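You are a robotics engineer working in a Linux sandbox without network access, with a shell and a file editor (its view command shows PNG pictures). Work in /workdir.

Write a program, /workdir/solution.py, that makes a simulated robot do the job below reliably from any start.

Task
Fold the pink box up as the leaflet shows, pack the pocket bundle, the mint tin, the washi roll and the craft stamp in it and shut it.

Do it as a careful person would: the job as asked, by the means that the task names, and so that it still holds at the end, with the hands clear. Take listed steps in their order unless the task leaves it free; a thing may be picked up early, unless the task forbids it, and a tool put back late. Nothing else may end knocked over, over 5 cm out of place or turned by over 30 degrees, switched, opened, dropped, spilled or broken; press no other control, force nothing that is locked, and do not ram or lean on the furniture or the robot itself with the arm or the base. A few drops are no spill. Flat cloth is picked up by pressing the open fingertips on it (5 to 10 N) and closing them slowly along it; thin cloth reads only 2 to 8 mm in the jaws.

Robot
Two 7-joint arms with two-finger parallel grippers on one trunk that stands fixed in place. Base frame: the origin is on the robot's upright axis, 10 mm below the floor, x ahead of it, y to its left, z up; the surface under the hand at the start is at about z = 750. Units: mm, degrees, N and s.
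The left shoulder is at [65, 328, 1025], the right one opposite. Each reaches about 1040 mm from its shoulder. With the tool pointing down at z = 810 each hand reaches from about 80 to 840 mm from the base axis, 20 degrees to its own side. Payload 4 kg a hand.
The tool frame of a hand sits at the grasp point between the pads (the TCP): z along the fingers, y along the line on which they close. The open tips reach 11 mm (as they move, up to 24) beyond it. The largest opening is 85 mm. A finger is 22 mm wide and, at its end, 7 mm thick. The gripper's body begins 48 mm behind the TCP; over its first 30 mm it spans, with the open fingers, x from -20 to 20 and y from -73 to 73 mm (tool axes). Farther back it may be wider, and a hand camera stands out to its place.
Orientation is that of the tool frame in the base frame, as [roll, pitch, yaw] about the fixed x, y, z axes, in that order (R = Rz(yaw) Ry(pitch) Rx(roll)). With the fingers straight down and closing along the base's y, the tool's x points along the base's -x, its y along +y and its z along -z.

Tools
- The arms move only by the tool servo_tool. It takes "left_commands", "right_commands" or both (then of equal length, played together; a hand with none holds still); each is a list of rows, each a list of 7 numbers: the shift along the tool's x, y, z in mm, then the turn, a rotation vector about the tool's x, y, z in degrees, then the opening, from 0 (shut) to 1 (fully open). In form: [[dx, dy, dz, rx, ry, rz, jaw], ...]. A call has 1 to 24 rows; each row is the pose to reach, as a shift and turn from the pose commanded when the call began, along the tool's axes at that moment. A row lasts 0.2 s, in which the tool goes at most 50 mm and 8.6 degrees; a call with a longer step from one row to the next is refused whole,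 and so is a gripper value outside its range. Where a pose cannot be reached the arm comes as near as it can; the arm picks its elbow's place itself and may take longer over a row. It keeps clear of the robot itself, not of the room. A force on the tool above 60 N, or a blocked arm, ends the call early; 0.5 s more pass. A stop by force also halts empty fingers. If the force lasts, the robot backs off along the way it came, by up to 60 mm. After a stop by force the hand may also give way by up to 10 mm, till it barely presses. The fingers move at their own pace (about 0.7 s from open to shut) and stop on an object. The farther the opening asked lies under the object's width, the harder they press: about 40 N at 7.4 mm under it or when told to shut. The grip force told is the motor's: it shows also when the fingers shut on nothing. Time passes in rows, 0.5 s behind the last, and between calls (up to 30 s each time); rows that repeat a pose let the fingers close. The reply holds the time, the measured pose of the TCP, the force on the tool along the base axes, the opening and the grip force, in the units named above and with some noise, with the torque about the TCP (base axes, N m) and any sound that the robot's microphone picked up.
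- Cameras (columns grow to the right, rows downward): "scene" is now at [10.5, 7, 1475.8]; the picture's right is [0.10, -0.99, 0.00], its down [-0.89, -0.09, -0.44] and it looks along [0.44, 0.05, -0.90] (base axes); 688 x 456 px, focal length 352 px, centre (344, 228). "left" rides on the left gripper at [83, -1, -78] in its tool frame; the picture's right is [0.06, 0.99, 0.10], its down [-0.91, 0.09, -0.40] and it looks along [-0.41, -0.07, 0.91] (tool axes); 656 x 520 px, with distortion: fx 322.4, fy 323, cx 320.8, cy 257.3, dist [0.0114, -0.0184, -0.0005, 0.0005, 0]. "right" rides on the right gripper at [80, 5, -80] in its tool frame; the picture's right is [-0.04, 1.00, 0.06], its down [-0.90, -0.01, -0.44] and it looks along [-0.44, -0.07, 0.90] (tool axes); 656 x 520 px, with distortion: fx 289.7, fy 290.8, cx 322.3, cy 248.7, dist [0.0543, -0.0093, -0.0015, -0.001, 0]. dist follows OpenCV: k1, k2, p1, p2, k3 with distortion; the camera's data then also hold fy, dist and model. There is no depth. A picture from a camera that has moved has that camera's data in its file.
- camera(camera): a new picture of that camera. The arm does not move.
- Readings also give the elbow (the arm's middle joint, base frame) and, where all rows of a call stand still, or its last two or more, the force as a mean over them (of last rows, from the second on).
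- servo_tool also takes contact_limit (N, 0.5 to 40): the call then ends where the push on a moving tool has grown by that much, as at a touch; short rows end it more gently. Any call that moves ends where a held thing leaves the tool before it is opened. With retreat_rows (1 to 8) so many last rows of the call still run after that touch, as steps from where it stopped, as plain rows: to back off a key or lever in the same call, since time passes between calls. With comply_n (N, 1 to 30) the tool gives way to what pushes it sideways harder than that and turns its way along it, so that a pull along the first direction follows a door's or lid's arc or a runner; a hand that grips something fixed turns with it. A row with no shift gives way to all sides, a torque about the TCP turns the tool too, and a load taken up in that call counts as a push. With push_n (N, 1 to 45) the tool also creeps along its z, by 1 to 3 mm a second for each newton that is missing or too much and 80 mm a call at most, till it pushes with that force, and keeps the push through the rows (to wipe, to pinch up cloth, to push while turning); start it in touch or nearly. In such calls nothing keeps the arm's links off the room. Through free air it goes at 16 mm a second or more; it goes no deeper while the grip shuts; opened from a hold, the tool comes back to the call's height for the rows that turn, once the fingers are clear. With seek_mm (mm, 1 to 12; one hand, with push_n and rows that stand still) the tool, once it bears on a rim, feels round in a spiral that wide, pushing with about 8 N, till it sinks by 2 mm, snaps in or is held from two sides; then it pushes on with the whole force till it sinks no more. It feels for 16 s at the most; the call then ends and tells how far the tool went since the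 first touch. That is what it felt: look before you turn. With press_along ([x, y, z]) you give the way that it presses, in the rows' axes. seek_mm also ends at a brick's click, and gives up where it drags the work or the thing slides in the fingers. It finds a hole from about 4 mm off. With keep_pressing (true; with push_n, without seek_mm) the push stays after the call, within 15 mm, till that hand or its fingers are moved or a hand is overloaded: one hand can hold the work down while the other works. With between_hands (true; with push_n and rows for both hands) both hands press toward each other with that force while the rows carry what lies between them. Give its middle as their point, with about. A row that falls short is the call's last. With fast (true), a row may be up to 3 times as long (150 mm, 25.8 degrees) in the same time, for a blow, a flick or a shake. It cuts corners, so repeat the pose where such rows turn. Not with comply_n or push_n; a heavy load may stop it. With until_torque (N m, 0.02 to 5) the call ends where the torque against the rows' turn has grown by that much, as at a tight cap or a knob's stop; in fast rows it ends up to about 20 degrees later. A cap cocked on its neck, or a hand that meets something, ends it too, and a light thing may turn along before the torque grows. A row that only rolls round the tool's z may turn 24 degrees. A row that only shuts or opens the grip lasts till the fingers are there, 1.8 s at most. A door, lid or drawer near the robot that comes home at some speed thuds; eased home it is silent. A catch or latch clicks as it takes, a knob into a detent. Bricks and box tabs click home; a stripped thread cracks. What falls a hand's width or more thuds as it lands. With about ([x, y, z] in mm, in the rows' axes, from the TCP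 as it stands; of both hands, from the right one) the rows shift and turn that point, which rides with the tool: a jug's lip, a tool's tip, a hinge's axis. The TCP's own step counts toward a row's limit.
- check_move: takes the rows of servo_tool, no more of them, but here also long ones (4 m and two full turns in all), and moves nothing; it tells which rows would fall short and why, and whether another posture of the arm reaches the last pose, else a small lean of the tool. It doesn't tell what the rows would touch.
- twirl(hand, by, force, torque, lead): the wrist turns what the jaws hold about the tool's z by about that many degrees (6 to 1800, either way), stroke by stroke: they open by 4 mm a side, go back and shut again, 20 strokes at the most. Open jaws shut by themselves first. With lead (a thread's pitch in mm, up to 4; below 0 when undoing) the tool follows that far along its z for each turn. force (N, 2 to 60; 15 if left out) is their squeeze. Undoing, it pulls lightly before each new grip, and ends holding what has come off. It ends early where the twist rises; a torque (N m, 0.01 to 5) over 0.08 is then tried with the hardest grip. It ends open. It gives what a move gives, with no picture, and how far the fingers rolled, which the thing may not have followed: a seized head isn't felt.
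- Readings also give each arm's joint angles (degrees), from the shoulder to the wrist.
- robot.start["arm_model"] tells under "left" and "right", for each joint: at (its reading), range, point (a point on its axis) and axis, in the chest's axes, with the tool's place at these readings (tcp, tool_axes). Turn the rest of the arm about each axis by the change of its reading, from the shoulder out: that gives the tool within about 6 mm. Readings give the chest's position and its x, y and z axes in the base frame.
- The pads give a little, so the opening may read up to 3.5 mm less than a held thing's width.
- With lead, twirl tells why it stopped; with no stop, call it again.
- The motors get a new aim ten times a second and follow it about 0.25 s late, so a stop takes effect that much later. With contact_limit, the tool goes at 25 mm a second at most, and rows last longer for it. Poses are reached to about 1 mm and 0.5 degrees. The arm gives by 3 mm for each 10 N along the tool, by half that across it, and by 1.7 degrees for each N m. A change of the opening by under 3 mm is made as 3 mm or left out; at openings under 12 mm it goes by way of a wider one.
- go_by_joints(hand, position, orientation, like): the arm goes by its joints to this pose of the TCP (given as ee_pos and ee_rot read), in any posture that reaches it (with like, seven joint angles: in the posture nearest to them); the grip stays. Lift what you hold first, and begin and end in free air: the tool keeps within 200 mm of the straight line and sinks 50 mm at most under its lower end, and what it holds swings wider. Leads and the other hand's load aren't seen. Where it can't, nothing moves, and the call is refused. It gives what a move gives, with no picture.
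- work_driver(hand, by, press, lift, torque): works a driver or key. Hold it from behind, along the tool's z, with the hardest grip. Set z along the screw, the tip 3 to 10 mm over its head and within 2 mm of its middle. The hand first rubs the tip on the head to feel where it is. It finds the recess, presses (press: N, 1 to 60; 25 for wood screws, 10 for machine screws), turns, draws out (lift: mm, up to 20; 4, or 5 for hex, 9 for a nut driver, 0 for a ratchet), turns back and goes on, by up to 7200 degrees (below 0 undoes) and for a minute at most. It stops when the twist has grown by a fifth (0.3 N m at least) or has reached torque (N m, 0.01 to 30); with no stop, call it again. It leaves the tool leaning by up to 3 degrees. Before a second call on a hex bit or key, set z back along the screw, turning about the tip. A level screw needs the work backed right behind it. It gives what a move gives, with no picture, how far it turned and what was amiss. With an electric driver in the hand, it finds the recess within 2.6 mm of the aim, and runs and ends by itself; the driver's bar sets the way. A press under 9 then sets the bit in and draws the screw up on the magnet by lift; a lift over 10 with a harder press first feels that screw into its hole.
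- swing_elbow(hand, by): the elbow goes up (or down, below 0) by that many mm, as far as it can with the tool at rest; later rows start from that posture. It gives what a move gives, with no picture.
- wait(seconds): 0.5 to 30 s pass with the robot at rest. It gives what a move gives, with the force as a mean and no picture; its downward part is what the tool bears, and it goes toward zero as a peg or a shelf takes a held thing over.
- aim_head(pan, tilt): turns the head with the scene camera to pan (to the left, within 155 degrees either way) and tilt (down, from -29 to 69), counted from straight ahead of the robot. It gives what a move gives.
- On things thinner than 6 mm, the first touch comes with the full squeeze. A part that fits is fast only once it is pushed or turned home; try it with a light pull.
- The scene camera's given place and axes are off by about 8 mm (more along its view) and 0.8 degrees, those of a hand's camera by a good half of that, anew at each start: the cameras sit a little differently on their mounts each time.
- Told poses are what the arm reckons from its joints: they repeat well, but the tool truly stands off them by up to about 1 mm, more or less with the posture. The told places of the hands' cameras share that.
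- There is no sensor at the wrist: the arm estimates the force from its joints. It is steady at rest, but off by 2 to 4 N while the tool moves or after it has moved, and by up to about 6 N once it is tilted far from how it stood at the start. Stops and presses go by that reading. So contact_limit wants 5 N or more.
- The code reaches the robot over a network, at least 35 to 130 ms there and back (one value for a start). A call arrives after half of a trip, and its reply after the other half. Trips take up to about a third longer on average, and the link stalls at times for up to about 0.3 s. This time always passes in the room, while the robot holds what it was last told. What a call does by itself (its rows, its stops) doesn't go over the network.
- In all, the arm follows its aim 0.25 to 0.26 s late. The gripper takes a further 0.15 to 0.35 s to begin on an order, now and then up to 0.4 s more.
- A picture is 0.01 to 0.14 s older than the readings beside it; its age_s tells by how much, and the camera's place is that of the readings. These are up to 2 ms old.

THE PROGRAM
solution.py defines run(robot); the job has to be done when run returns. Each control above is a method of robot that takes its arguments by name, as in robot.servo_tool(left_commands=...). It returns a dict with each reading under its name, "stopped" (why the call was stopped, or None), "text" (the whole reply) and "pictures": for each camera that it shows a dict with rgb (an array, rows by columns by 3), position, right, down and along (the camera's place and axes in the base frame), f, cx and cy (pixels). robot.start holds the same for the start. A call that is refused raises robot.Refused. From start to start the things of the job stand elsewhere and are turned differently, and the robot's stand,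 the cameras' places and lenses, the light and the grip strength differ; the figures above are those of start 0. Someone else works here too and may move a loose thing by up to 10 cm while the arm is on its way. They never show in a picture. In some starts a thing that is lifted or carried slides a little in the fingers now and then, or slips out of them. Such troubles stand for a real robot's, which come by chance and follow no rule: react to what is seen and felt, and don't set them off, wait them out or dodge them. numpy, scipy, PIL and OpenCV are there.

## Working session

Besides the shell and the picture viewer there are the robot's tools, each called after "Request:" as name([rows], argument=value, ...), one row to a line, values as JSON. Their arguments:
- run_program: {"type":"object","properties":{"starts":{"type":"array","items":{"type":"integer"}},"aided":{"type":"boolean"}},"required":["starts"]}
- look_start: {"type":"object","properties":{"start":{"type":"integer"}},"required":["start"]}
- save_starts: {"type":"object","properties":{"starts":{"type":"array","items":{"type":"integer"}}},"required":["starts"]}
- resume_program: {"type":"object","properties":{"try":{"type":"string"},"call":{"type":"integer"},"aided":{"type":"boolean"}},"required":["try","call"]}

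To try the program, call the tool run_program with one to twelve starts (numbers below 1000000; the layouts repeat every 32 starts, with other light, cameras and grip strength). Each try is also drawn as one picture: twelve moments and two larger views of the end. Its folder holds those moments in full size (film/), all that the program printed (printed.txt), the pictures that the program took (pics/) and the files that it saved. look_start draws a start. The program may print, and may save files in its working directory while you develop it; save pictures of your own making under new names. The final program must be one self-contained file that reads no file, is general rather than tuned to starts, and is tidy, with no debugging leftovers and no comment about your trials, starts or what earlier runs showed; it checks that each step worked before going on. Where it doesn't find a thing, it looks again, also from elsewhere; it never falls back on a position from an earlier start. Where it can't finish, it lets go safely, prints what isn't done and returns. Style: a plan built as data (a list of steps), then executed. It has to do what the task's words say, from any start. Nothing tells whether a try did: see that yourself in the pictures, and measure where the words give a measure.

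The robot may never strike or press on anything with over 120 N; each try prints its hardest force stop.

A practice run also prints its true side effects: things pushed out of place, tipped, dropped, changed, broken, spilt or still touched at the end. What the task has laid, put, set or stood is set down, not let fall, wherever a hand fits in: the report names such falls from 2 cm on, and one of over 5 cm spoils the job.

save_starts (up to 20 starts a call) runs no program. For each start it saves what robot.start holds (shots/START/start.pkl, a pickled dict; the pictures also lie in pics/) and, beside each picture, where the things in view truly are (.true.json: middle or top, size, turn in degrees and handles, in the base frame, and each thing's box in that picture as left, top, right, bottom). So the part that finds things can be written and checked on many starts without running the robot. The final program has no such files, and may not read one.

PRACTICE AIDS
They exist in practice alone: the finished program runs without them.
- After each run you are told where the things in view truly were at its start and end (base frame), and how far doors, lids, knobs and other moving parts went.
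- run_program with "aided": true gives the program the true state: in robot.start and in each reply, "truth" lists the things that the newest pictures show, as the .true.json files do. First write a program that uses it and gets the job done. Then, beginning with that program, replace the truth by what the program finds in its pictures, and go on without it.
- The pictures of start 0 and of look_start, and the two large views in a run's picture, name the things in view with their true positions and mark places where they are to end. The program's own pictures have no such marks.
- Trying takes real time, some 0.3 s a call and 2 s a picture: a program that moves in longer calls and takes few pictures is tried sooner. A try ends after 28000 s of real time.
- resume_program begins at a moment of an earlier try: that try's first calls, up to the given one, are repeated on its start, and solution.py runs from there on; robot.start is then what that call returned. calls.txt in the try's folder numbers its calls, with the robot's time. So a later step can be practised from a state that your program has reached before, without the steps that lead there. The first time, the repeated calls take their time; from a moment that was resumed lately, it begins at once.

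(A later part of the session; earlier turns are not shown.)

```bash
cd /workdir && cat src/7_pack.py src/8_plan.py; cat dev/build.py dev/ed.py
```

```text
# ---------------------------------------------------------------- packing

# Where each thing goes, with the yaw and tilt at which the fingers clear the walls and the things before it.
Slot = namedtuple('Slot', 'x y yaw tilt')
SLOTS = {
    'pocket bundle': Slot(31, 18, 0, 11),
    'mint tin': Slot(-35, 17, 38, 11),
    'washi roll': Slot(31, -38, 90, -11),
    'craft stamp': Slot(-39, -38, 90, 11),
}
GRIP_HEIGHT = 7


def grip_axes(yaw, pitch=0, tilt=0):
    """A hand pointing down: yawed, pitched about the jaws' line (camera up) and tilted along that line."""
    return turn(yaw * Z) @ down(0, 0, -tilt) @ turn(pitch * Y)


def strain(job, tip, axes):
    """How far a pose of the left hand lies out of easy reach or too near the leaflet."""
    stretch = job.arms.stretch('left', tip, axes)
    camera = job.box.to_base(tip + axes @ (83, 0, -100))
    room = norm((job.table.behind - camera)[:, :2]).min(initial=np.inf)
    return max(0, stretch - 705, 285 - stretch) + max(0, 50 - room)


def look_down(job, place):
    """Holds the left camera over a place and notes the things that it sees."""
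    above = job.box.from_base(place) * (1, 1, 0) + 115 * Z
    tip, axes = min(((above - turn(yaw * Z) @ (60 * X), down(yaw)) for yaw in (0, 30, -30, 60, -60, 90, -90)),
                    key=lambda pose: strain(job, *pose))
    job.arms.hop('left', tip, axes)
    things = see_things(job.view('left'), job.box, job.table, place)
    job.things = {name: thing for name, thing in job.things.items() if norm(thing.centre - place) > 40} | things
    return things


def likely_places(job, name):
    """Where it was last, what the head's camera spots, the box, and then the table beside the box."""
    if name in job.things:
        yield job.things[name].centre
        job.survey()
    yield from (point for cue, point in job.spots if cue == KINDS[name].cue)
    yield job.box.origin
    for ahead, y in ((120, 200), (300, 200), (120, 400), (300, 400), (400, 0)):
        yield vec(min(job.table.edge[0] + ahead, 740), y, job.box.origin[2])


def seek(job, name):
    for place in likely_places(job, name):
        thing = look_down(job, place).get(name)
        if thing and norm((thing.centre - place)[:2]) > 25:
            thing = look_down(job, thing.centre).get(name)
        if thing:
            return thing
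    raise Failed(f"the {name} isn't seen")


def choose_grip(job, thing):
    """The waypoint that takes a thing across its width with the most room for the fingers, and its pitch."""
    box = job.box
    walls = Thing('box', box.to_base((0, -2, 0)), box.yaw, 164, 148, 1)
    inside = distance_to(walls, thing.centre) < 0
    middle = box.from_base(thing.centre) * (1, 1, 0) + (GRIP_HEIGHT + CARD * inside) * Z
    yaws = range(-90, 91, 10) if KINDS[thing.name].round else [
        yaw for yaw in thing.yaw - box.yaw + vec(-180, 0, 180) if abs(yaw) < 105]
    grips = []
    for yaw, pitch, tilt in product(yaws, (0, -8, 8, 16, 24), (0, -10, 10)):
        axes, tip = grip_axes(yaw, pitch, tilt), middle + abs(tilt) / 4 * Z

        def flanks(out, up):
            return box.to_base([tip + axes @ (x, side * (thing.width / 2 + out), -up)
                                for x, side in product((-FINGER, 0, FINGER), (-1, 1))])

        room = min([(distance_to(walls, flanks(32, 45)) * (-1 if inside else 1)).min() - 4] + [
            distance_to(other, flanks(14, 10)).min() for other in job.things.values() if other.name != thing.name])
        cost = (2 * max(0, 10 - room) + 2 * strain(job, tip + 60 * Z, axes) + abs(pitch) / 2 + abs(tilt)
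                + abs(yaw - SLOTS[thing.name].yaw) / 30)
        grips.append((cost, Way(tip, axes, thing.width + 2 * np.clip(room - 1, 5, 10)), pitch))
    return min(grips, key=lambda grip: grip[0])[1:]


def pick_up(job, thing, grip):
    """Tells whether the thing was still there and is now in the jaws."""
    arms = job.arms
    arms.hop('left', grip.tip - 56 * grip.axes[:, 2], grip.axes, gap=grip.gap)
    if not still_there(job.view('left'), thing):
        return False
    if not arms.go('left', grip, stride=5, contact_limit=8):
        arms.go('left', Way(grip.tip, gap=thing.width - 6, rows=6))
        if arms.grips('left') and abs(arms.gap('left') - thing.width) < 6:
            arms.carrying = grip._replace(gap=None)
            return True
        arms.go('left', grip._replace(rows=5))
    arms.go('left', grip.tip - 56 * grip.axes[:, 2], stride=15)
    return False


def set_in_box(job, thing, grip, pitch):
    """Carries the held thing low to the box, over the wall, and down till it touches the floor."""
    arms, slot = job.arms, SLOTS[thing.name]
    axes = grip_axes(slot.yaw, pitch, slot.tilt)
    tip = (vec(slot.x, slot.y, CARD + thing.width / 2 * sin(abs(slot.tilt)))
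           - GRIP_HEIGHT * grip_axes(slot.yaw, 0, slot.tilt)[:, 2])
    start = grip.tip * (1, 1, 0)
    beside = start * min(1, 135 / abs(start).max())
    arms.go('left', Way(start + 38 * Z, stride=12), beside + 38 * Z, beside + CROSSING * Z,
            Way((*tip[:2], CROSSING), axes), stride=25)
    job.things[thing.name] = thing._replace(centre=job.box.to_base(tip))
    job.hover('left', vec(*tip[:2], CROSSING), axes, gap=None)
    arms.go('left', Way(tip + 8 * Z, stride=5), Way(tip - Z, stride=1.5), contact_limit=7)
    if not arms.grips('left'):
        raise Failed('it slipped out of the fingers')
    if arms.tip('left')[2] > tip[2] + 24:
        raise Failed('something is in its way')
    arms.carrying = None
    arms.go('left', Way(arms.tip('left'), gap=arms.gap('left') + 8, rows=5))
    arms.go('left', arms.tip('left') - 22 * axes[:, 2], stride=6)


def pack(job, name):
    slot = SLOTS[name]
    for attempt in range(6):
        thing = seek(job, name)
        if norm(job.box.from_base(thing.centre)[:2] - slot[:2]) < 8 + 3 * attempt:
            job.unpacked.remove(name)
            return
        grip, pitch = choose_grip(job, thing)
        if pick_up(job, thing, grip):
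            set_in_box(job, thing, grip, pitch)
    raise Failed(f"the {name} isn't in its place")


# ---------------------------------------------------------------- the plan

PLAN = [
    ('clear the view', park_arms),
    ('find the flat box', find_blank),
    ('lay it square', slide_blank, 'near'),
    ('check the cameras', calibrate_cameras),
    ('fold the near side up', fold_side, 'near'),
    ('make room behind', slide_blank, 'far'),
    ('fold the far side up', fold_side, 'far'),
    *[(f'fold the {side} {end} ear in', fold_ear, side, end) for end in ('back', 'front') for side in ('far', 'near')],
    ('raise the front wall', raise_front_wall),
    ('roll it over till its tabs catch', roll_wall_over),
    ('draw the lid into reach', slide_tray, 'near'),
    ('fold the near wing up', fold_wing, 'near'),
    ('make room behind the lid', slide_tray, 'far'),
    ('fold the far wing up', fold_wing, 'far'),
    ('fold the flap up', fold_flap),
    ('raise the back wall', raise_back_wall),
    ('look for the things', Job.survey),
    *[(f'pack the {name}', pack, name) for name in KINDS],
    ('shut the lid', shut_lid),
]
TRIES = 3


def carry_out(job, plan):
    for index, (title, action, *details) in enumerate(plan):
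        for _ in range(TRIES):
            try:
                action(job, *details)
                print('done:', title)
                break
            except (Failed, job.robot.Refused) as trouble:
                print(f'{title}: {trouble}')
                job.let_go()
        else:
            print('NOT DONE:', '; '.join(step[0] for step in plan[index:]))
            return


def run(robot):
    carry_out(Job(robot), PLAN)
#!/usr/bin/env python3
# build.py final | [last=N] [cheat=1] [res=RUN:STEP] [tries=N] [extra=file]
import sys,glob,pickle,base64
a=dict(x.split('=') if '=' in x else (x,1) for x in sys.argv[1:])
s=''.join(open(f).read() for f in sorted(glob.glob('/workdir/src/[0-9]*.py')))
if 'final' not in a:
    st=None
    if 'res' in a:
        r,k=a['res'].split(':'); d=glob.glob('/workdir/runs/%03d_start%s'%(int(r.split('.')[0]),(r.split('.')+['*'])[1]))[0]; b=pickle.load(open(d+'/rec.pkl','rb'))['states'][int(k)]
        st=base64.b64encode(b); print('resume',d.split('/')[-1],'call',pickle.loads(b)['n'])
    s+=open('/workdir/dev/wrap.py').read()+f"STATE={st!r}\nLAST={a.get('last')}\nCHEAT={a.get('cheat',0)}\n"+(f"TRIES={a['tries']}\n" if 'tries' in a else '')
    if 'extra' in a: s+=open(a['extra']).read()
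compile(s,'s','exec'); open('/workdir/solution.py','w').write(s)
import re,glob
def _f(k): return glob.glob(f'/workdir/src/{k}_*.py')[0] if isinstance(k,int) else '/workdir/'+k
def rep(k,a,b,n=1):
    s=open(_f(k)).read(); assert s.count(a)>=1 and (n==0 or s.count(a)==n),(s.count(a),a); open(_f(k),'w').write(s.replace(a,b))
def fn(k,name,new):
    "replace a def (top level or method) by new text"
    s=open(_f(k)).read(); m=re.search(r'^( *)(def|class) '+name+r'\b',s,re.M); assert m,name; ind=len(m.group(1))
    e=re.compile(r'\n+(?= {0,%d}[^ \n])|\n*\Z'%ind).search(s,m.end())
    open(_f(k),'w').write(s[:m.start()]+(new.strip('\n')+s[e.start():] if new else s[e.end():]))
```

```bash
cd /workdir && cat dev/wrap.py; cat dev/L; cat dev/pics.py; ls runs | tail -20; ls dev
```

```text
# ======== dev wrapper
import pickle,base64,traceback,time
_log=open('log.txt','w')
def print(*a): _log.write(' '.join(str(x) for x in a)+'\n'); _log.flush()
TN=lambda n:n.replace('pink box ','').replace('left','far').replace('right','near').replace('lid ','')
def fmt(v,d=0): return '['+','.join(f'{x:.{d}f}' for x in v)+']'
class Proxy:
    def __init__(s,r):
        s.r=r; s.n=0; s.Refused=r.Refused; s.start=r.start; s.T={}; s.age={}; s.clock=0; s.job=None; s.old={}; s.note(r.start)
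    def note(s,x):
        t=x.get('truth') or []; t=t['things'] if isinstance(t,dict) else t
        for k in t: s.T[TN(k['name'])]=k; s.age[TN(k['name'])]=s.n
        s.clock=x.get('clock',s.clock)
    def box(s):
        T=s.T
        if 'pink box' not in T: return None
        A=[(0,0)];B=[T['pink box']['centre'][:2]]
        for k in ('far side','near side','front wall','back wall'):
            if k in T and s.age[k]>=s.age['pink box']: A.append(PANELS[k].hinge[:2]);B.append(T[k]['pivot'][:2])
        yaw=T['pink box']['yaw']%360-180; c=(np.array(B)-np.array(A)@turn(yaw*Z)[:2,:2].T).mean(0)
        return Box((*c,(T['pink box']['foot_top_z'][0]+T['pink box']['centre'][2]-1.5)/2),yaw,{k:v['now'] for k,v in T.items() if 'now' in v})
    def __getattr__(s,k):
        f=getattr(s.r,k)
        def g(**a):
            s.n+=1; x=f(**a); s.note(x)
            ex=' | '.join(l for l in x['text'].split('\n') if l and not l.startswith(('clock','stops so far','left_','right_','chest','head pan','left joints allow','right joints allow','hardest press')))
            if k!='camera' and ex and 'as much as was asked' not in ex: print(f'  #{s.n} NOTE',ex.replace('the commanded pose is now the measured one','')[:170])
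            if k in('servo_tool','wait') and s.job:
                A=s.job.arms; old=A.reading; A.reading=x
                an={''.join(w[0] for w in k.split()):v['now'] for k,v in s.T.items() if 'now' in v and k!='far wing'}
                if 'far wing' in s.T: an['Fw']=s.T['far wing']['now']
                ch={k:v for k,v in an.items() if abs(v-s.old.get(k,0))>1.9}; s.old.update(ch)
                t=s.box(); bx=''
                if t is not None:
                    d=vec(*s.job.box.from_base(t.origin)[:2],t.yaw-s.job.box.yaw); q=vec(*t.origin[:2],t.yaw)
                    if norm(q-s.old.get('box',0))>1.4: s.old['box']=q; bx='box'+fmt(d,1)
                for k2 in KINDS:
                    if k2 in s.T:
                        q=vec(*s.T[k2]['centre'])
                        if norm(q-s.old.get(k2,q))>1.9 or k2 not in s.old: s.old[k2]=q; bx+=f" {k2.split()[1]}{fmt(s.job.box.from_base(q))}{s.T[k2]['yaw']-s.job.box.yaw:.0f}"+(f"/tilt{s.T[k2]['tilt']:.0f}" if s.T[k2].get('tilt') else '')
                print(f'    .{s.n}',*[f"{h[0]}{fmt(A.tip(h),1)} F{fmt(A.force(h))}"+(f" g{A.gap(h):.1f}" if A.gap(h)>1 else '') for h in HANDS if h+'_commands' in a],*[f'{k}={v:.0f}' for k,v in ch.items()],bx); A.reading=old
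            return x
        return g
REC=[]
_view=Job.view
def view(s,c):
    v=_view(s,c); v.n=s.robot.n
    REC.append(dict(kind='view',n=v.n,cam=c,pic={k:x for k,x in v.picture.items() if k!='rgb'},balls=v.balls,mount=s.mounts[c].copy(),T=dict(s.robot.T),box=vars(s.box.folded({})),table=s.table and tuple(s.table),unpacked=list(s.unpacked))); return v
Job.view=view
def cmp(s,panels=()):
    t=s.robot.box(); b=s.box; o=f"#{s.robot.n} t={s.robot.clock:.0f} {fmt(b.origin)}{b.yaw:.1f}"
    if s.views: a=agreement(s.views,b); o+=f" s{a.sum()/(len(a)+1e-9):.2f}"
    if t is None: return o+' '+' '.join(f"{k}={b.angles[k]:.0f}" for k in panels)
    return o+f" e{fmt([*(b.origin-t.origin),b.yaw-t.yaw],1)} "+' '.join(f"{k}={b.angles[k]:.0f}/{t.angles[k]:.0f}" for k in PANELS if k in panels or (abs(b.angles[k]-t.angles[k])>7 and s.robot.age.get(k,0)>s.robot.n-3))
_look=Job.look
def look(s,*p,**k):
    r=dict(kind='look',panels=p,before=vars(s.box.folded({})),loose=list(s.loose),mounts={c:m.copy() for c,m in s.mounts.items()}); REC.append(r)
    try: x=_look(s,*p,**k)
    finally:
        t=s.robot.box(); r.update(views=[v.n for v in s.views],true=t and vars(t),after=vars(s.box.folded({})),fresh=[k for k,n in s.robot.age.items() if n>s.robot.n-len(s.views)]); print('  look',cmp(s,p))
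    if t and CHEAT:
        if norm((t.origin-s.box.origin)[:2])>(4 if s.mounts['left'].any() else 35): s.box.origin[:2]=t.origin[:2]; s.box.yaw=t.yaw; print('  CHEAT pose')
        for n in p:
            if abs(t.angles[n]-s.box.angles[n])>6 and n in r['fresh']: s.box.angles[n]=t.angles[n]; print('  CHEAT',n)
        x=[s.box.angles[n] for n in p]
    return x
Job.look=look
_see=see_things
def see_things(view,box,table,place):
    f=_see(view,box,table,place); REC[-1]['place']=place; T=REC[-1]['T']
    print(f'  thing #{view.n} at',fmt(box.from_base(place)[:2]),*[f"{n.split()[1]} {t.support:.2f}"+(fmt((t.centre-T[n]['centre'])[:2]) if n in T else '@'+fmt(box.from_base(t.centre)[:2])) for n,t in f.items()]); return f
_still=still_there
def still_there(view,thing):
    x=_still(view,thing); REC[-1]['still']=tuple(thing)
    if not x: print('not there:',thing.name,view.n)
    return x
def run(robot):
    P=Proxy(robot); first=0
    if STATE:
        st=pickle.loads(base64.b64decode(STATE)); first=st['step']; P.n=st['n']; P.start={**st['reading'],'arm_model':st['model']}
    job=P.job=Job(P)
    if STATE:
        job.believe(Box(**st['box'])); job.arms.aim=st['aim']; vars(job).update(st['job']); job.table=st['table'] and Table(*st['table'])
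        job.views=[job.view('scene')]
    ST={}
    def wrap(i,f):
        def g(job,*a):
            ST.setdefault(i,pickle.dumps(dict(step=i,n=P.n,reading={k:v for k,v in job.arms.reading.items() if k not in('pictures','truth')},model=job.arms.model,box=vars(job.box),aim=job.arms.aim,table=job.table and (*job.table[:2],job.table[2][::5].astype('f4')),job={k:v for k,v in vars(job).items() if k not in('robot','box','arms','views','table','things')})))
            print(f'== {i} {f.__name__}',*a,cmp(job)); f(job,*a)
        return g
    try: carry_out(job,[(t,wrap(i,f),*a) for i,(t,f,*a) in enumerate(PLAN)][first:LAST])
    except Exception: print('CRASH',traceback.format_exc())
    print('== end',cmp(job,PANELS))
    pickle.dump(dict(rec=REC,states=ST),open('rec.pkl','wb'))
#!/bin/bash
# L run[.start] [from-step [to-step]] : detail ; L -s run[.start]... : summary ; L -f run : failures and notes only
dirs(){ r=${1%%.*}; s='*'; [[ $1 == *.* ]] && s=${1##*.}; ls -dv /workdir/runs/$(printf %03d $r)_start$s; }
if [ "$1" = -s ]; then shift; for r in "$@"; do for d in $(dirs $r); do echo "--- ${d##*/}"; grep -v '^    \.\|^done' $d/log.txt | sed 's/^\(== [0-9][^#]*\)#.*/\1/' | cut -c1-170; done; done
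elif [ "$1" = -f ]; then shift; for r in "$@"; do for d in $(dirs $r); do echo "--- ${d##*/}"; awk '/^== [0-9]/{k=$2;next} /^    \.|^done|^  look|^== end|^  thing|heard: click/{next} {print k": "$0}' $d/log.txt | cut -c1-150; done; done
else d=$(dirs $1); awk -v a=${2:-0} -v b=${3:-${2:-99}} '/^== [0-9]/{k=$2} k>=a&&k<=b' $d/log.txt | cut -c1-170; fi
exec(open('/workdir/dev/load.py').read())
# pics.py run cam lastN [cols] [x0 y0 x1 y1]
a=sys.argv; F=sorted(glob.glob(rundir(a[1])+f'/pics/*_{a[2]}.png'),key=lambda f:int(f.split('/')[-1].split('_')[0]))[-int(a[3]):]
x0,y0,x1,y1=map(int,a[5:9]) if len(a)>5 else (0,0,999,999)
sheet([np.uint8(255*(cv2.imread(f)[y0:y1,x0:x1]/255)**.6) for f in F],int(a[4]))
046_start3
047_start3
048_start0
049_start0
050_start0
051_start0
052_start0
053_start1
053_start10
053_start18
053_start19
053_start2
053_start22
053_start5
053_start6
055_start1
055_start10
055_start18
055_start7
056_start1
L
build.py
ed.py
exp_back.py
exp_close.py
exp_roll.py
exp_straddle.py
exp_wings.py
fitc.py
kin.py
lib0.py
lib1.py
lib2.py
lk.py
load.py
log.sh
mont.py
ortho.py
pics.py
relook.py
slots.py
surv.py
tab.py
vis.py
wrap.py
```

```bash
cd /workdir && cat src/3_view.py | head -120; cat src/4_table.py
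```

```text
# ---------------------------------------------------------------- pictures

MOUNT_SLACK = {'scene': (8, 8, 12, 0.8, 0.8, 0.8), **dict.fromkeys(HANDS, (4, 4, 6, 0.5, 0.5, 0.5))}


def blur(image, sigma):
    return cv2.GaussianBlur(image.astype(np.float32), (0, 0), sigma)


def robot_balls(arms, camera):
    """Centres and radii of balls that cover what this camera may see of the robot."""
    balls = []
    for hand in HANDS:
        tcp, axes = arms.pose(hand)
        gap = arms.gap(hand)
        parts = [(0, side * out, up, radius) for side in (-1, 1) for out, up, radius in (
            (gap / 2 + 3, 8, 17), (gap / 2 + 8, 28, 20), (gap / 2 + 18, 50, 24), (gap / 4 + 30, 72, 28),
            (45, 92, 30), (10, 85, 30))] + [(0, 0, 125, 47)]
        if hand != camera:
            parts += [(83, 0, 104, 38), (55, 0, 200, 58)] + [(0, 0, up, 54) for up in (170, 215, 260)]
            joints = arms.joints(hand)[0]
            for a, b in ((1, 3), (3, 5)):
                balls += [(*centre, 68) for centre in np.linspace(joints[a], joints[b], 8)]
        balls += [(*(tcp + axes @ (x, y, tip_reach(gap) - up)), radius) for x, y, up, radius in parts]
    return np.array(balls)


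class View:
    """A picture with its camera. The mount is the camera's error: a shift and a turn in its own axes."""

    def __init__(self, camera, picture, balls, mount):
        self.camera = camera
        self.picture = picture
        self.balls = balls
        self.colour = np.log(blur(picture['rgb'], 0.7) + 8)
        self.pink = self.colour @ np.float32([0.5, -1.5, 1])
        self.red = self.colour[..., 0] - self.colour[..., 1]
        self.remount(mount)

    def remount(self, mount):
        told = np.array([self.picture[axis] for axis in ('right', 'down', 'along')], float).T
        self.position = vec(*self.picture['position']) + told @ mount[:3]
        self.axes = told @ turn(mount[3:])

    def project(self, points):
        lens = self.picture
        local = (points - self.position) @ self.axes
        x, y = (local[..., k] / np.maximum(local[..., 2], 1) for k in (0, 1))
        k1, k2, p1, p2, k3 = lens.get('dist', np.zeros(5))
        r2 = np.minimum(x * x + y * y, 3)
        radial = 1 + r2 * (k1 + r2 * (k2 + r2 * k3))
        u = x * radial + 2 * p1 * x * y + p2 * (r2 + 2 * x * x)
        v = y * radial + 2 * p2 * x * y + p1 * (r2 + 2 * y * y)
        return np.stack([u * lens['f'] + lens['cx'], v * lens.get('fy', lens['f']) + lens['cy']], -1)

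    @staticmethod
    def sample(image, pixels):
        return cv2.remap(image, pixels.astype(np.float32), None, cv2.INTER_LINEAR, borderMode=cv2.BORDER_REPLICATE)

    def sees(self, points):
        """Which points lie in the picture and not behind the robot."""
        pixels = self.project(points)
        seen = ((pixels > 5) & (pixels < np.array(self.pink.shape[::-1]) - 6)).all(-1)
        rays, depth = unit(points - self.position), norm(points - self.position)
        for *centre, radius in self.balls:
            to_ball = centre - self.position
            along = rays @ to_ball
            seen &= (to_ball @ to_ball - along ** 2 > radius ** 2) | (along < 0) | (along > depth + radius)
        return seen

    def on_level(self, points, height):
        """Where the rays through these points meet a level plane."""
        rays = points - self.position
        return self.position + rays * ((height - self.position[2]) / np.minimum(rays[..., 2], -1))[..., None]


class Map:
    """A view redrawn from straight above, on a level square. Rows run along x, columns along y."""

    def __init__(self, view, centre, radius, step):
        self.view, self.step = view, step
        ticks = np.arange(-radius, radius + step / 2, step)
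        self.points = centre + ticks[:, None, None] * X + ticks[None, :, None] * Y
        pixels = view.project(self.points)
        self.colour = view.sample(view.colour, pixels)
        self.pink = view.sample(view.pink, pixels)
        self.seen = view.sees(self.points)

    def covered_by(self, box):
        mask = np.zeros(self.pink.shape, np.uint8)
        for name, (axes, shift) in box.frames().items():
            corners = np.insert(PANELS[name].outline, 2, CARD, 1) @ axes.T + shift
            cells = (self.view.on_level(corners, self.points[0, 0, 2]) - self.points[0, 0]) / self.step
            cv2.fillPoly(mask, [np.int32(np.round(cells[:, 1::-1]))], 1)
        return mask > 0

    def grown(self, mask, by):
        return cv2.distanceTransform(np.uint8(~mask), cv2.DIST_L2, 5) <= by / self.step


# ---------------------------------------------------------------- seeing the box

def within(outline, points):
    """Which points lie inside a convex outline."""
    edges = np.roll(outline, -1, 0) - outline
    offsets = points[:, None, :2] - outline
    sides = edges[:, 0] * offsets[..., 1] - edges[:, 1] * offsets[..., 0]
    return (sides >= 0).all(1) | (sides <= 0).all(1)


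def mark_rims(spacing=6):
    """Points along the rims of all panels: panel, place, outward direction, and whether the rim is a cut."""
    marks = []
    for index, panel in enumerate(PANELS.values()):
        joined = [other for name, other in PANELS.items()
                  if name == panel.parent or PANELS.get(other.parent) is panel]
        for a, b in zip(panel.outline, np.roll(panel.outline, -1, 0)):
            out = unit(vec(b[1] - a[1], a[0] - b[0]))
            out *= np.sign(out @ (a - panel.outline.mean(0)))
            for point in np.linspace(a, b, max(3, int(norm(b - a) / spacing) + 1))[1:-1]:
# ---------------------------------------------------------------- seeing the table and the things

# The inset is how far the clearest outline (the stamp's printed frame) lies inside the rim.
Kind = namedtuple('Kind', 'cue round length width inset')
KINDS = {
    'pocket bundle': Kind('green', False, 59, 45.5, 0),
    'mint tin': Kind('green', True, 49.5, 49.5, 0),
    'washi roll': Kind('yellow', True, 44, 44, 0),
    'craft stamp': Kind('print', False, 50, 28, 2),
}
THING_HEIGHT = 19.0
STENCIL = 44                  # half the side of a square that holds any of them
Thing = namedtuple('Thing', 'name centre yaw length width support')
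Table = namedtuple('Table', 'edge yaw behind')


def tint(chart, near):
    """Greenness and yellowness of each cell, counted from the table's colour in the near cells."""
    chroma = chart.colour[..., 1:2] - chart.colour[..., ::2]
    return chroma - np.median(chroma[near & chart.seen], 0)


def ink(chart):
    """How much (0 to 1) each cell looks like a thin dark line."""
    grey = blur(chart.colour.mean(-1), 2 / chart.step)
    return np.clip((blur(grey, 5 / chart.step) - grey - 0.03) / 0.1, 0, 1)


def foreign(chart, box, ahead):
    """The wide areas ahead of the table's edge that are neither table nor box, such as the leaflet."""
    card = chart.covered_by(box)
    differs = (norm(blur(tint(chart, chart.grown(card, 90) & ~card), 3 / chart.step)) > 0.09) | (ink(chart) > 0.1)
    differs &= ahead & chart.seen & ~chart.grown(card, 12)
    _, labels, stats, _ = cv2.connectedComponentsWithStats(np.uint8(chart.grown(differs, 3)))
    wide = differs & (stats[:, 2:4].max(1) * chart.step > 240)[labels]
    return ~chart.grown(~chart.grown(wide, 100), 97)


def survey_table(view, box):
    """A point on the table's front edge, the yaw of that edge, and the outline of what stands behind."""
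    chart = Map(view, box.origin, 450, 2.5)
    valid = chart.seen & ~chart.grown(chart.covered_by(box), 12)
    slope = np.clip(norm(np.gradient(chart.colour, axis=0)) / 0.12, 0, 1)
    layers = np.float32(np.dstack([slope * valid, valid]))
    size, lines = len(slope), []
    for yaw in span(-20, 20, 0.4):
        shear = np.tan(np.radians(yaw))
        summed = cv2.warpAffine(layers, np.float32([[1, 0, 0], [shear, 1, -shear * (size // 2)]]),
                                (size, size)).sum(1)[:size // 2 - 15]
        lines += [(score, row, yaw) for row, score in enumerate(summed[:, 0] / (summed[:, 1] + 20))]
    good = 0.7 * max(lines)[0]
    nearest = max(row for score, row, _ in lines if score > good)
    _, row, yaw = max(line for line in lines if line[1] > nearest - 6)
    behind = foreign(chart, box, chart.points[..., 0] > box.origin[0])
    return Table(chart.points[row, size // 2], yaw, chart.points[behind])


def on_table(table, points):
    return (points - table.edge) @ turn(table.yaw * Z)[:, 0] > 12


def cue_maps(chart, near):
    """How strongly each cell looks like the middle of a green, a yellow or a printed thing."""
    green, yellow = np.moveaxis(tint(chart, near), -1, 0)
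    green = np.clip((green - 0.15) / 0.2, 0, 1)
    yellow = np.clip((yellow - 0.1) / 0.4, 0, 1) * (1 - green)
    return {'green': green, 'yellow': yellow, 'print': ink(chart)}


def spot_things(view, box, table, names):
    """Rough places of these things on the table, as pairs of cue and point, the likeliest first."""
    chart = Map(view, box.origin + vec(0, 200, THING_HEIGHT / 2), 550, 2.5)
    card = chart.covered_by(box)
    ahead = on_table(table, chart.points)
    free = ahead & ~chart.grown(card, 7) & ~chart.grown(foreign(chart, box, ahead) | ~chart.seen, 12)
    cues = cue_maps(chart, chart.grown(card, 90) & ~card)
    spots = []
    for cue in (kind.cue for name, kind in KINDS.items() if name in names):
        blob = blur(cues[cue] * free, 13 / chart.step)
        (xx, xy), (_, yy) = (np.gradient(part) for part in np.gradient(blob))
        roundness = -(xx + yy) - np.hypot(xx - yy, 2 * xy)
        cell = np.unravel_index(np.argmax(roundness * free), blob.shape)
        if blob[cell] > 0.08:
            spots.append((cue, chart.points[cell]))
            free &= norm(chart.points - chart.points[cell]) > 42
    return spots


def outline(kind, yaw, length, width):
    """Points round a shape's middle, and the outward directions there."""
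    if kind.round:
        angles = np.arange(0, 360, 3)
        normals = np.column_stack([cos(angles), sin(angles)])
        return normals * length / 2, normals
    normals = np.repeat([(1, 0), (-1, 0), (0, 1), (0, -1)], 30, 0)
    points = (normals + normals[:, ::-1] * np.tile(np.linspace(-0.93, 0.93, 30), 4)[:, None]) * (length, width) / 2
    axes = turn(yaw * Z)[:2, :2]
    return points @ axes.T, normals @ axes.T


def distance_to(thing, points):
    """How far points lie outside a thing, seen from above."""
    local = ((points - thing.centre) @ turn(thing.yaw * Z))[..., :2]
    if thing.name in KINDS and KINDS[thing.name].round:
        return norm(local) - thing.length / 2
    beyond = abs(local) - (thing.length / 2, thing.width / 2)
    return norm(np.maximum(beyond, 0)) + np.minimum(beyond.max(-1), 0)


def sharp_edges(chart):
    """For each cell the doubled direction of the edge there, of length 0 (none, or a soft shadow) to 1."""
    layers = chart.colour @ np.float32([[1, 1, 1], [4, -4, 0], [0, 3, -3]]).T / 3
    along_x, along_y = np.gradient(blur(layers, 0.6) - blur(layers, 2), axis=(0, 1))
    xx, xy, yy = (blur((a * b).sum(-1), 0.8) for a, b in ((along_x, along_x), (along_x, along_y), (along_y, along_y)))
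    energy = xx + yy
    floor = 0.3 * blur(energy, 2.5) + 4 * np.median(energy[chart.seen])
    return np.float32(np.dstack([xx - yy, 2 * xy]) * (chart.seen / (energy + floor))[..., None])


def match_outline(chart, edges, like, scales, yaws, likely):
    """The place, yaw and size at which a thing's outline lies best on the edges, among the likely cells."""
    kind, inner = KINDS[like.name], (slice(STENCIL, -STENCIL),) * 2
    best = like._replace(support=0)
    for length, width in np.outer(scales, (like.length, like.width)):
        for yaw in [0] if kind.round else yaws:
            points, normals = outline(kind, yaw, length - 2 * kind.inset, width - 2 * kind.inset)
            stencil = np.zeros((2 * STENCIL + 1, 2 * STENCIL + 1, 2), np.float32)
            np.add.at(stencil, tuple(np.round(points + STENCIL).astype(int).T),
                      np.column_stack([normals ** 2 @ (1, -1), 2 * normals.prod(1)]) / len(points))
            scores = cv2.matchTemplate(edges, stencil, cv2.TM_CCORR) * likely[inner]
            _, score, _, (column, row) = cv2.minMaxLoc(scores)
            if score > best.support:
                best = Thing(like.name, chart.points[inner][row, column], yaw, length, width, score)
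    return best


def see_things(view, box, table, place):
    """The things that a close picture shows within 130 mm of a place."""
    chart = Map(view, vec(*place[:2], box.origin[2] + THING_HEIGHT), 130 + STENCIL, 1)
    edges, free = sharp_edges(chart), on_table(table, chart.points)
    cues = cue_maps(chart, free & ~chart.covered_by(box))
    cues = {cue: blur(image * chart.seen, 14) > 0.15 for cue, image in cues.items()}
    cues['print'] &= ~cues['green']
    things = {}
    for name, kind in sorted(KINDS.items(), key=lambda item: not item[1].round):
        like = Thing(name, place, 0, kind.length, kind.width, 0)
        thing = match_outline(chart, edges, like, span(0.92, 1.08, 0.041), range(0, 180, 4), free & cues[kind.cue])
        if thing.support > (0.55 if kind.round else 0.46):
            things[name] = thing
            free &= distance_to(thing, chart.points) > 3
    return things


def still_there(view, thing):
    """Whether a thing lies where it was seen."""
    chart = Map(view, thing.centre, 4 + STENCIL, 1)
    return match_outline(chart, sharp_edges(chart), thing, (0.98, 1, 1.03), thing.yaw + span(-4, 4, 2),
                         chart.seen).support > 0.42
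```

```bash
cd /workdir && dev/L -f 55; dev/L 56.1 | head -60
```

```text
--- 055_start1
8:   #121 NOTE stopped in row 18 (left hand): the force on the tool passed its limit at 68 N (the readings are from after the stop); 
8: fold the near back ear in: a move was stopped (stopped in row 18 (left hand): the force on the tool passed its limit at 68 N (the readings are from
12:   #216 NOTE stopped in row 3 (left hand): the held thing left the tool; 
12: roll it over till its tabs catch: the tabs haven't caught
12:   #236 NOTE stopped in row 4 (left hand): the held thing left the tool; 
12: roll it over till its tabs catch: the tabs haven't caught
12:   #259 NOTE stopped in row 4 (left hand): the held thing left the tool; 
12:   #265 NOTE stopped in row 5 (left hand): the held thing left the tool; 
12: roll it over till its tabs catch: the tabs haven't caught
12: NOT DONE: roll it over till its tabs catch; draw the lid into reach; fold the near wing up; make room behind the lid; fold the far wing up; fold t
--- 055_start7
2:   #12 NOTE left hand out of reach, approached as far as the arm can: row 16 (row 16: joint 4 at its end (1 is at the shoulder); short by 9.0 mm and
2: lay it square: an arm fell short of its aim
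2:   #13 NOTE left hand out of reach, approached as far as the arm can: row 2 (row 2: joint 4 at its end (1 is at the shoulder); short by 10.0 mm and 
2: lifting the left hand: an arm fell short of its aim
2:   #18 NOTE left hand out of reach, approached as far as the arm can: row 3 (row 3: joint 4 at its end (1 is at the shoulder); short by 21.0 mm and 
2: lay it square: an arm fell short of its aim
2:   #24 NOTE left hand out of reach, approached as far as the arm can: row 3 (row 3: joint 4 at its end (1 is at the shoulder); short by 21.0 mm and 
2: lay it square: an arm fell short of its aim
2: NOT DONE: lay it square; check the cameras; fold the near side up; make room behind; fold the far side up; fold the far back ear in; fold the near 
--- 055_start10
8: fold the near back ear in: the box slid under the pinning hand
12:   #204 NOTE stopped in row 4 (left hand): the held thing left the tool; 
12:   #210 NOTE stopped in row 4 (left hand): the held thing left the tool; 
12:   #211 NOTE stopped in row 1 (left hand): the held thing left the tool; 
14:   #239 NOTE left hand out of reach, approached as far as the arm can: row 20 (row 20: joint 4 at its end (1 is at the shoulder); short by 32.0 mm 
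14: fold the near wing up: an arm fell short of its aim
14:   #240 NOTE left hand out of reach, approached as far as the arm can: row 2 (row 2: joint 4 at its end (1 is at the shoulder); short by 11.0 mm an
14: lifting the left hand: an arm fell short of its aim
14:   #248 NOTE left hand out of reach, approached as far as the arm can: row 7 (row 7: joint 4 at its end (1 is at the shoulder); short by 31.0 mm an
14: fold the near wing up: an arm fell short of its aim
14:   #249 NOTE left hand out of reach, approached as far as the arm can: row 2 (row 2: joint 4 at its end (1 is at the shoulder); short by 13.0 mm an
14: lifting the left hand: an arm fell short of its aim
14:   #257 NOTE left hand out of reach, approached as far as the arm can: row 7 (row 7: joint 4 at its end (1 is at the shoulder); short by 31.0 mm an
14: fold the near wing up: an arm fell short of its aim
14:   #258 NOTE left hand out of reach, approached as far as the arm can: row 2 (row 2: joint 4 at its end (1 is at the shoulder); short by 13.0 mm an
14: lifting the left hand: an arm fell short of its aim
14: NOT DONE: fold the near wing up; make room behind the lid; fold the far wing up; fold the flap up; raise the back wall; look for the things; pack 
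--- 055_start18
8: fold the near back ear in: the box slid under the pinning hand
12:   #232 NOTE stopped in row 1 (left hand): the held thing left the tool; 
12:   #235 NOTE stopped in row 4 (right hand): the force on the tool passed its limit at 60 N (the readings are from after the stop); 
12: roll it over till its tabs catch: a move was stopped (stopped in row 4 (right hand): the force on the tool passed its limit at 60 N (the readings 
12:   #250 NOTE stopped in row 4 (left hand): the held thing left the tool; 
12:   #253 NOTE stopped in row 4 (left hand): the held thing left the tool; 
12: roll it over till its tabs catch: the tabs haven't caught
12: roll it over till its tabs catch: the inner wall jams
12:   #274 NOTE left hand out of reach, approached as far as the arm can: row 1 (row 1: the arm can't take that pose from this posture; short by 0.0 m
12: lifting the left hand: an arm fell short of its aim
12: NOT DONE: roll it over till its tabs catch; draw the lid into reach; fold the near wing up; make room behind the lid; fold the far wing up; fold t
== 11 raise_front_wall #175 t=306 [508,-110,731]2.8 s0.99 e[0.3,0.4,-0.1,-0.2] 
    .176 l[-40.1,164.1,110.3] F[-2,-3,0] nbe=82 fbe=86 nfe=82 ns=81 fs=80 ffe=82 box[-0.4,-0.3,0.2] bundle[137,215,9]147 tin[54,260,11]-13 roll[86,315,10]-2 stamp[166,275
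    .177 r[-1.9,-44.8,82.5] F[0,-1,0] 
  look #179 t=310 [507,-110,731]2.7 s0.96 e[0.4,0.4,-0.1,-0.3] 
    .180 r[-2.2,-44.6,82.3] F[0,-1,0] 
    .181 r[-2.5,-45.4,3.0] F[0,-5,41] 
    .182 l[11.4,189.5,109.1] F[-2,-2,-2] 
  look #185 t=318 [507,-110,731]2.7 s0.98 e[0.6,0.1,-0.1,-0.3] inner wall=-0/0
    .186 l[11.4,194.9,3.4] F[-1,-1,-2] 
    .187 l[12.1,191.2,0.4] F[-2,2,4] 
    .188 l[12.5,189.9,0.5] F[-1,18,5] 
    .189 l[9.0,161.2,36.6] F[-2,2,1] wt=11 fw=4 iw=53 
    .190 l[11.5,195.4,39.4] F[-1,-1,-1] wt=0 fw=0 iw=24 
    .191 l[11.3,189.4,108.8] F[-0,-1,-0] 
  look #194 t=331 [507,-111,731]2.6 s0.98 e[0.5,0.4,-0.1,-0.4] inner wall=24/24 far front ear=90/82
    .195 l[11.9,194.9,1.3] F[-1,-2,0] 
    .196 l[11.5,86.8,85.6] F[-1,-1,2] nfe=86 wt=9 fw=72 iw=41 ffe=85 
    .197 l[-1.6,64.8,57.3] F[-2,-0,38] nfe=105 wt=32 fw=93 iw=56 ffe=104 
    .198 l[-1.6,64.5,57.1] F[-2,-2,42] wt=36 iw=52 
    .199 fs=82 wt=47 iw=41 ffe=106 
    .200 l[-0.6,85.4,89.7] F[-2,-2,-1] nfe=84 wt=26 fw=62 iw=38 ffe=84 
    .201 l[-0.5,169.0,119.1] F[-1,-1,-1] nfe=82 wt=24 fw=53 iw=35 
  look #204 t=356 [507,-111,731]2.6 s0.97 e[0.4,-0.8,-0.1,-0.4] front wall=50/53 wall top=35/24 inner wall=26/35
done: raise the front wall
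== 12 roll_test #204 t=356 [507,-111,731]2.6 s0.97 e[0.4,-0.8,-0.1,-0.4] wall top=35/24 inner wall=26/35
    .205 l[-42.5,158.9,48.9] F[-0,-2,-0] g56.4 
    .206 l[-42.0,127.5,54.0] F[-3,2,4] g56.8 nfe=85 wt=32 fw=68 iw=40 
    .208 l[-42.5,107.6,58.0] F[-2,0,-1] g56.4 nfe=89 wt=27 fw=88 iw=36 ffe=89 
    .210 l[-42.4,86.8,58.5] F[-1,0,0] g57.8 nfe=94 wt=30 fw=91 ffe=94 
    .212 l[-42.9,70.4,54.2] F[-1,1,3] g58.4 wt=35 iw=46 
    .214 l[-42.0,59.5,42.1] F[-1,1,2] g60.1 nfe=96 wt=39 iw=53 ffe=96 
    .216 l[-41.8,56.1,35.2] F[-4,4,10] g53.1 wt=36 iw=67 
    .218 l[-41.1,59.2,28.6] F[-2,3,10] g51.2 iw=72 
    .220 l[-41.2,61.3,24.1] F[-0,1,12] g52.1 nfe=94 iw=75 ffe=94 
done: t
== end #221 t=374 [507,-111,731]2.6 s0.97 e[0.6,-1.0,-0.1,-0.4] floor=0/0 front wall=50/91 wall top=35/35 inner wall=26/75 back wall=0/0 lid=0/-0 flap=0/0 near side=84/82
```

```bash
cd /workdir && dev/L 55.10 11 12; dev/L 55.18 8 8 | head -50
```

```text
== 11 raise_front_wall #170 t=299 [440,-220,737]6.1 s0.98 e[-0.4,-0.6,-0.3,0.1] 
    .171 l[-40.2,165.3,110.4] F[0,1,-2] 
    .172 r[-0.3,-44.8,82.9] F[0,1,1] 
  look #174 t=303 [440,-219,737]6.0 s0.97 e[-0.4,-0.3,-0.3,-0.0] 
    .175 r[-0.3,-45.1,82.8] F[0,1,1] 
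    .176 r[-0.4,-44.1,3.0] F[-1,-3,39] 
    .177 l[12.0,190.8,110.9] F[-1,2,-1] 
  look #180 t=310 [440,-219,737]6.1 s0.99 e[-0.6,-0.0,-0.3,0.1] inner wall=0/0
    .181 l[11.9,196.4,4.0] F[1,1,-1] 
    .182 l[12.4,191.2,0.2] F[1,3,2] 
    .183 l[11.8,190.1,0.4] F[1,18,2] 
    .184 l[12.2,166.4,42.4] F[1,14,9] wt=9 iw=52 box[0.3,-1.0,-0.1]
    .185 l[12.2,196.6,41.4] F[1,1,0] wt=0 iw=22 
    .186 l[12.2,190.4,110.4] F[-0,2,-1] 
  look #189 t=323 [440,-219,737]6.0 s0.98 e[-0.6,0.7,-0.3,-0.0] inner wall=23/22
    .190 l[12.5,196.1,2.1] F[0,1,1] 
    .191 l[12.2,87.6,87.4] F[2,4,1] fw=70 wt=9 iw=41 ffe=86 
    .192 l[-1.3,66.9,56.9] F[0,1,32] fw=90 wt=44 nfe=94 iw=49 ffe=93 fs=83 
    .193 l[-1.5,67.2,55.7] F[0,2,36] wt=54 iw=42 
    .194 fw=86 wt=86 nfe=89 iw=29 ns=89 ffe=89 fs=89 
    .195 l[-0.4,85.7,90.1] F[1,2,-2] fw=49 wt=46 nfe=83 iw=37 ns=86 ffe=83 fs=85 
    .196 l[-0.3,169.9,120.2] F[1,1,-2] 
  look #199 t=348 [441,-219,737]5.9 s0.98 e[-0.2,-0.2,-0.3,-0.1] front wall=50/49 wall top=44/46
done: raise the front wall
== 12 roll_wall_over #199 t=348 [441,-219,737]5.9 s0.98 e[-0.2,-0.2,-0.3,-0.1] 
    .200 l[-41.7,159.9,50.0] F[-0,2,-2] g56.4 
    .201 l[-42.4,61.5,42.0] F[0,2,1] g56.4 fw=84 wt=65 nfe=89 iw=48 ffe=89 
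    .202 l[-41.1,57.0,31.8] F[2,3,2] g47.5 fw=86 wt=67 iw=56 
    .203 l[-41.9,59.2,23.5] F[1,3,2] g42.0 fw=89 wt=75 nfe=92 iw=60 ns=88 ffe=92 fs=88 
  #204 NOTE stopped in row 4 (left hand): the held thing left the tool; 
    .204 l[-41.6,63.1,18.1] F[-1,1,-1] g36.7 wt=82 iw=64 
    .205 l[-41.5,62.8,18.0] F[-1,1,1] g36.7 r[-0.5,-45.0,2.8] F[-1,-6,44] 
    .206 l[-41.4,67.0,17.2] F[-0,2,3] g29.3 wt=84 iw=71 
    .207 l[-41.1,69.4,16.5] F[-0,1,3] g25.2 iw=77 
    .208 l[-41.2,70.9,16.3] F[-0,-0,3] g21.6 wt=77 iw=90 
    .209 l[-41.1,72.8,16.7] F[-1,-2,4] g18.0 wt=70 iw=102 
  #210 NOTE stopped in row 4 (left hand): the held thing left the tool; 
    .210 l[-41.7,73.9,12.8] F[-0,3,-1] g10.1 wt=73 iw=107 box[-0.2,1.3,0.1]
  #211 NOTE stopped in row 1 (left hand): the held thing left the tool; 
    .211 l[-41.9,74.0,12.8] F[0,3,-0] g9.6 r[-1.0,-45.3,4.0] F[-2,0,6] 
    .212 l[-42.0,74.4,12.7] F[2,2,-1] g10.3 r[-0.7,-45.1,2.8] F[-1,-5,43] 
    .213 l[-42.4,74.5,11.0] F[3,0,4] g10.1 
    .214 l[-42.9,74.6,13.5] F[1,1,-1] g20.9 nfe=90 iw=105 ffe=90 
    .215 l[-0.5,140.0,109.9] F[-0,1,-0] 
  look #218 t=384 [438,-219,737]6.6 s1.00 e[-2.5,-0.8,-0.3,0.6] front wall=88/90
    .219 l[-0.9,73.4,59.6] F[-1,2,0] 
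  #220 NOTE heard: click, click
    .220 l[-1.4,73.5,51.9] F[-2,3,30] wt=87 iw=92 
    .221 
    .222 l[-2.5,73.3,89.1] F[1,0,-2] 
done: roll it over till its tabs catch
== 8 fold_ear near back #123 t=236 [383,-142,746]-9.2 s0.98 e[0.7,-0.9,-0.0,-0.2] 
    .124 r[-60.0,-120.4,89.2] F[1,-0,-1] 
  look #127 t=238 [383,-142,746]-9.2 s0.99 e[0.7,-1.3,-0.0,-0.2] near back ear=-10/-9
    .128 r[-114.3,-104.4,5.9] F[0,1,0] 
    .129 r[-58.2,-73.2,12.1] F[-9,-37,18] bw=-6 nbe=18 ns=110 box[15.9,23.3,10.2]
    .130 
    .131 r[-48.7,-105.9,7.0] F[-0,2,-0] bw=0 nbe=6 ns=90 box[24.1,21.4,16.2]
    .132 r[-59.1,-119.3,90.3] F[1,1,-2] ns=86 
  look #135 t=252 [410,-126,746]6.5 s0.99 e[0.2,-1.2,-0.0,-0.5] near back ear=4/5
    .136 r[-103.4,-112.0,7.2] F[-0,1,4] nbe=9 
    .137 r[-61.1,-71.6,14.3] F[-5,-46,20] bw=-5 nbe=20 ns=108 box[10.5,30.0,10.5] tin[18,242,11]-12
    .138 
    .139 r[-49.2,-105.8,6.4] F[1,1,0] bw=0 nbe=10 ns=95 box[16.3,28.3,14.5] tin[18,244,11]-13
    .140 r[-59.3,-119.8,89.8] F[2,0,-2] nbe=7 ns=86 
  look #143 t=267 [423,-98,746]20.8 s1.00 e[0.0,-1.2,-0.0,-0.2] near back ear=7/7
fold the near back ear in: the box slid under the pinning hand
    .144 r[-108.7,-123.4,129.7] F[-0,-0,-2] 
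    .145 l[-20.7,12.0,131.3] F[-2,0,-3] box[-1.2,1.5,0.2]
== 8 fold_ear near back #145 t=271 [423,-98,746]20.8 s1.00 e[1.6,-1.0,-0.0,-0.2] 
    .146 l[-0.6,40.6,82.7] F[-2,1,-0] 
  look #148 t=274 [421,-97,746]20.7 s0.99 e[0.1,-0.3,-0.0,-0.3] 
    .149 l[-0.7,40.4,83.6] F[-2,0,-1] 
    .150 l[-0.0,40.8,3.3] F[0,4,34] 
    .151 r[-59.9,-120.6,89.6] F[-1,1,-0] 
  look #154 t=279 [422,-98,746]20.7 s0.99 e[0.6,-0.9,-0.0,-0.3] near back ear=5/7
    .155 r[-103.8,-112.4,6.9] F[0,1,-0] 
    .156 r[-44.6,-48.1,6.2] F[2,-2,-1] nbe=146 ns=83 box[3.6,3.3,2.3] tin[56,213,11]-29
    .157 
    .158 r[-49.0,-105.3,7.6] F[-0,-1,0] nbe=87 ns=77 
    .159 r[-59.6,-120.5,90.6] F[2,2,-2] nbe=83 
  look #162 t=294 [424,-94,746]22.5 s0.98 e[-0.1,-0.6,-0.0,-0.5] near front ear=-0/-9 near back ear=83/83
done: fold the near back ear in
```

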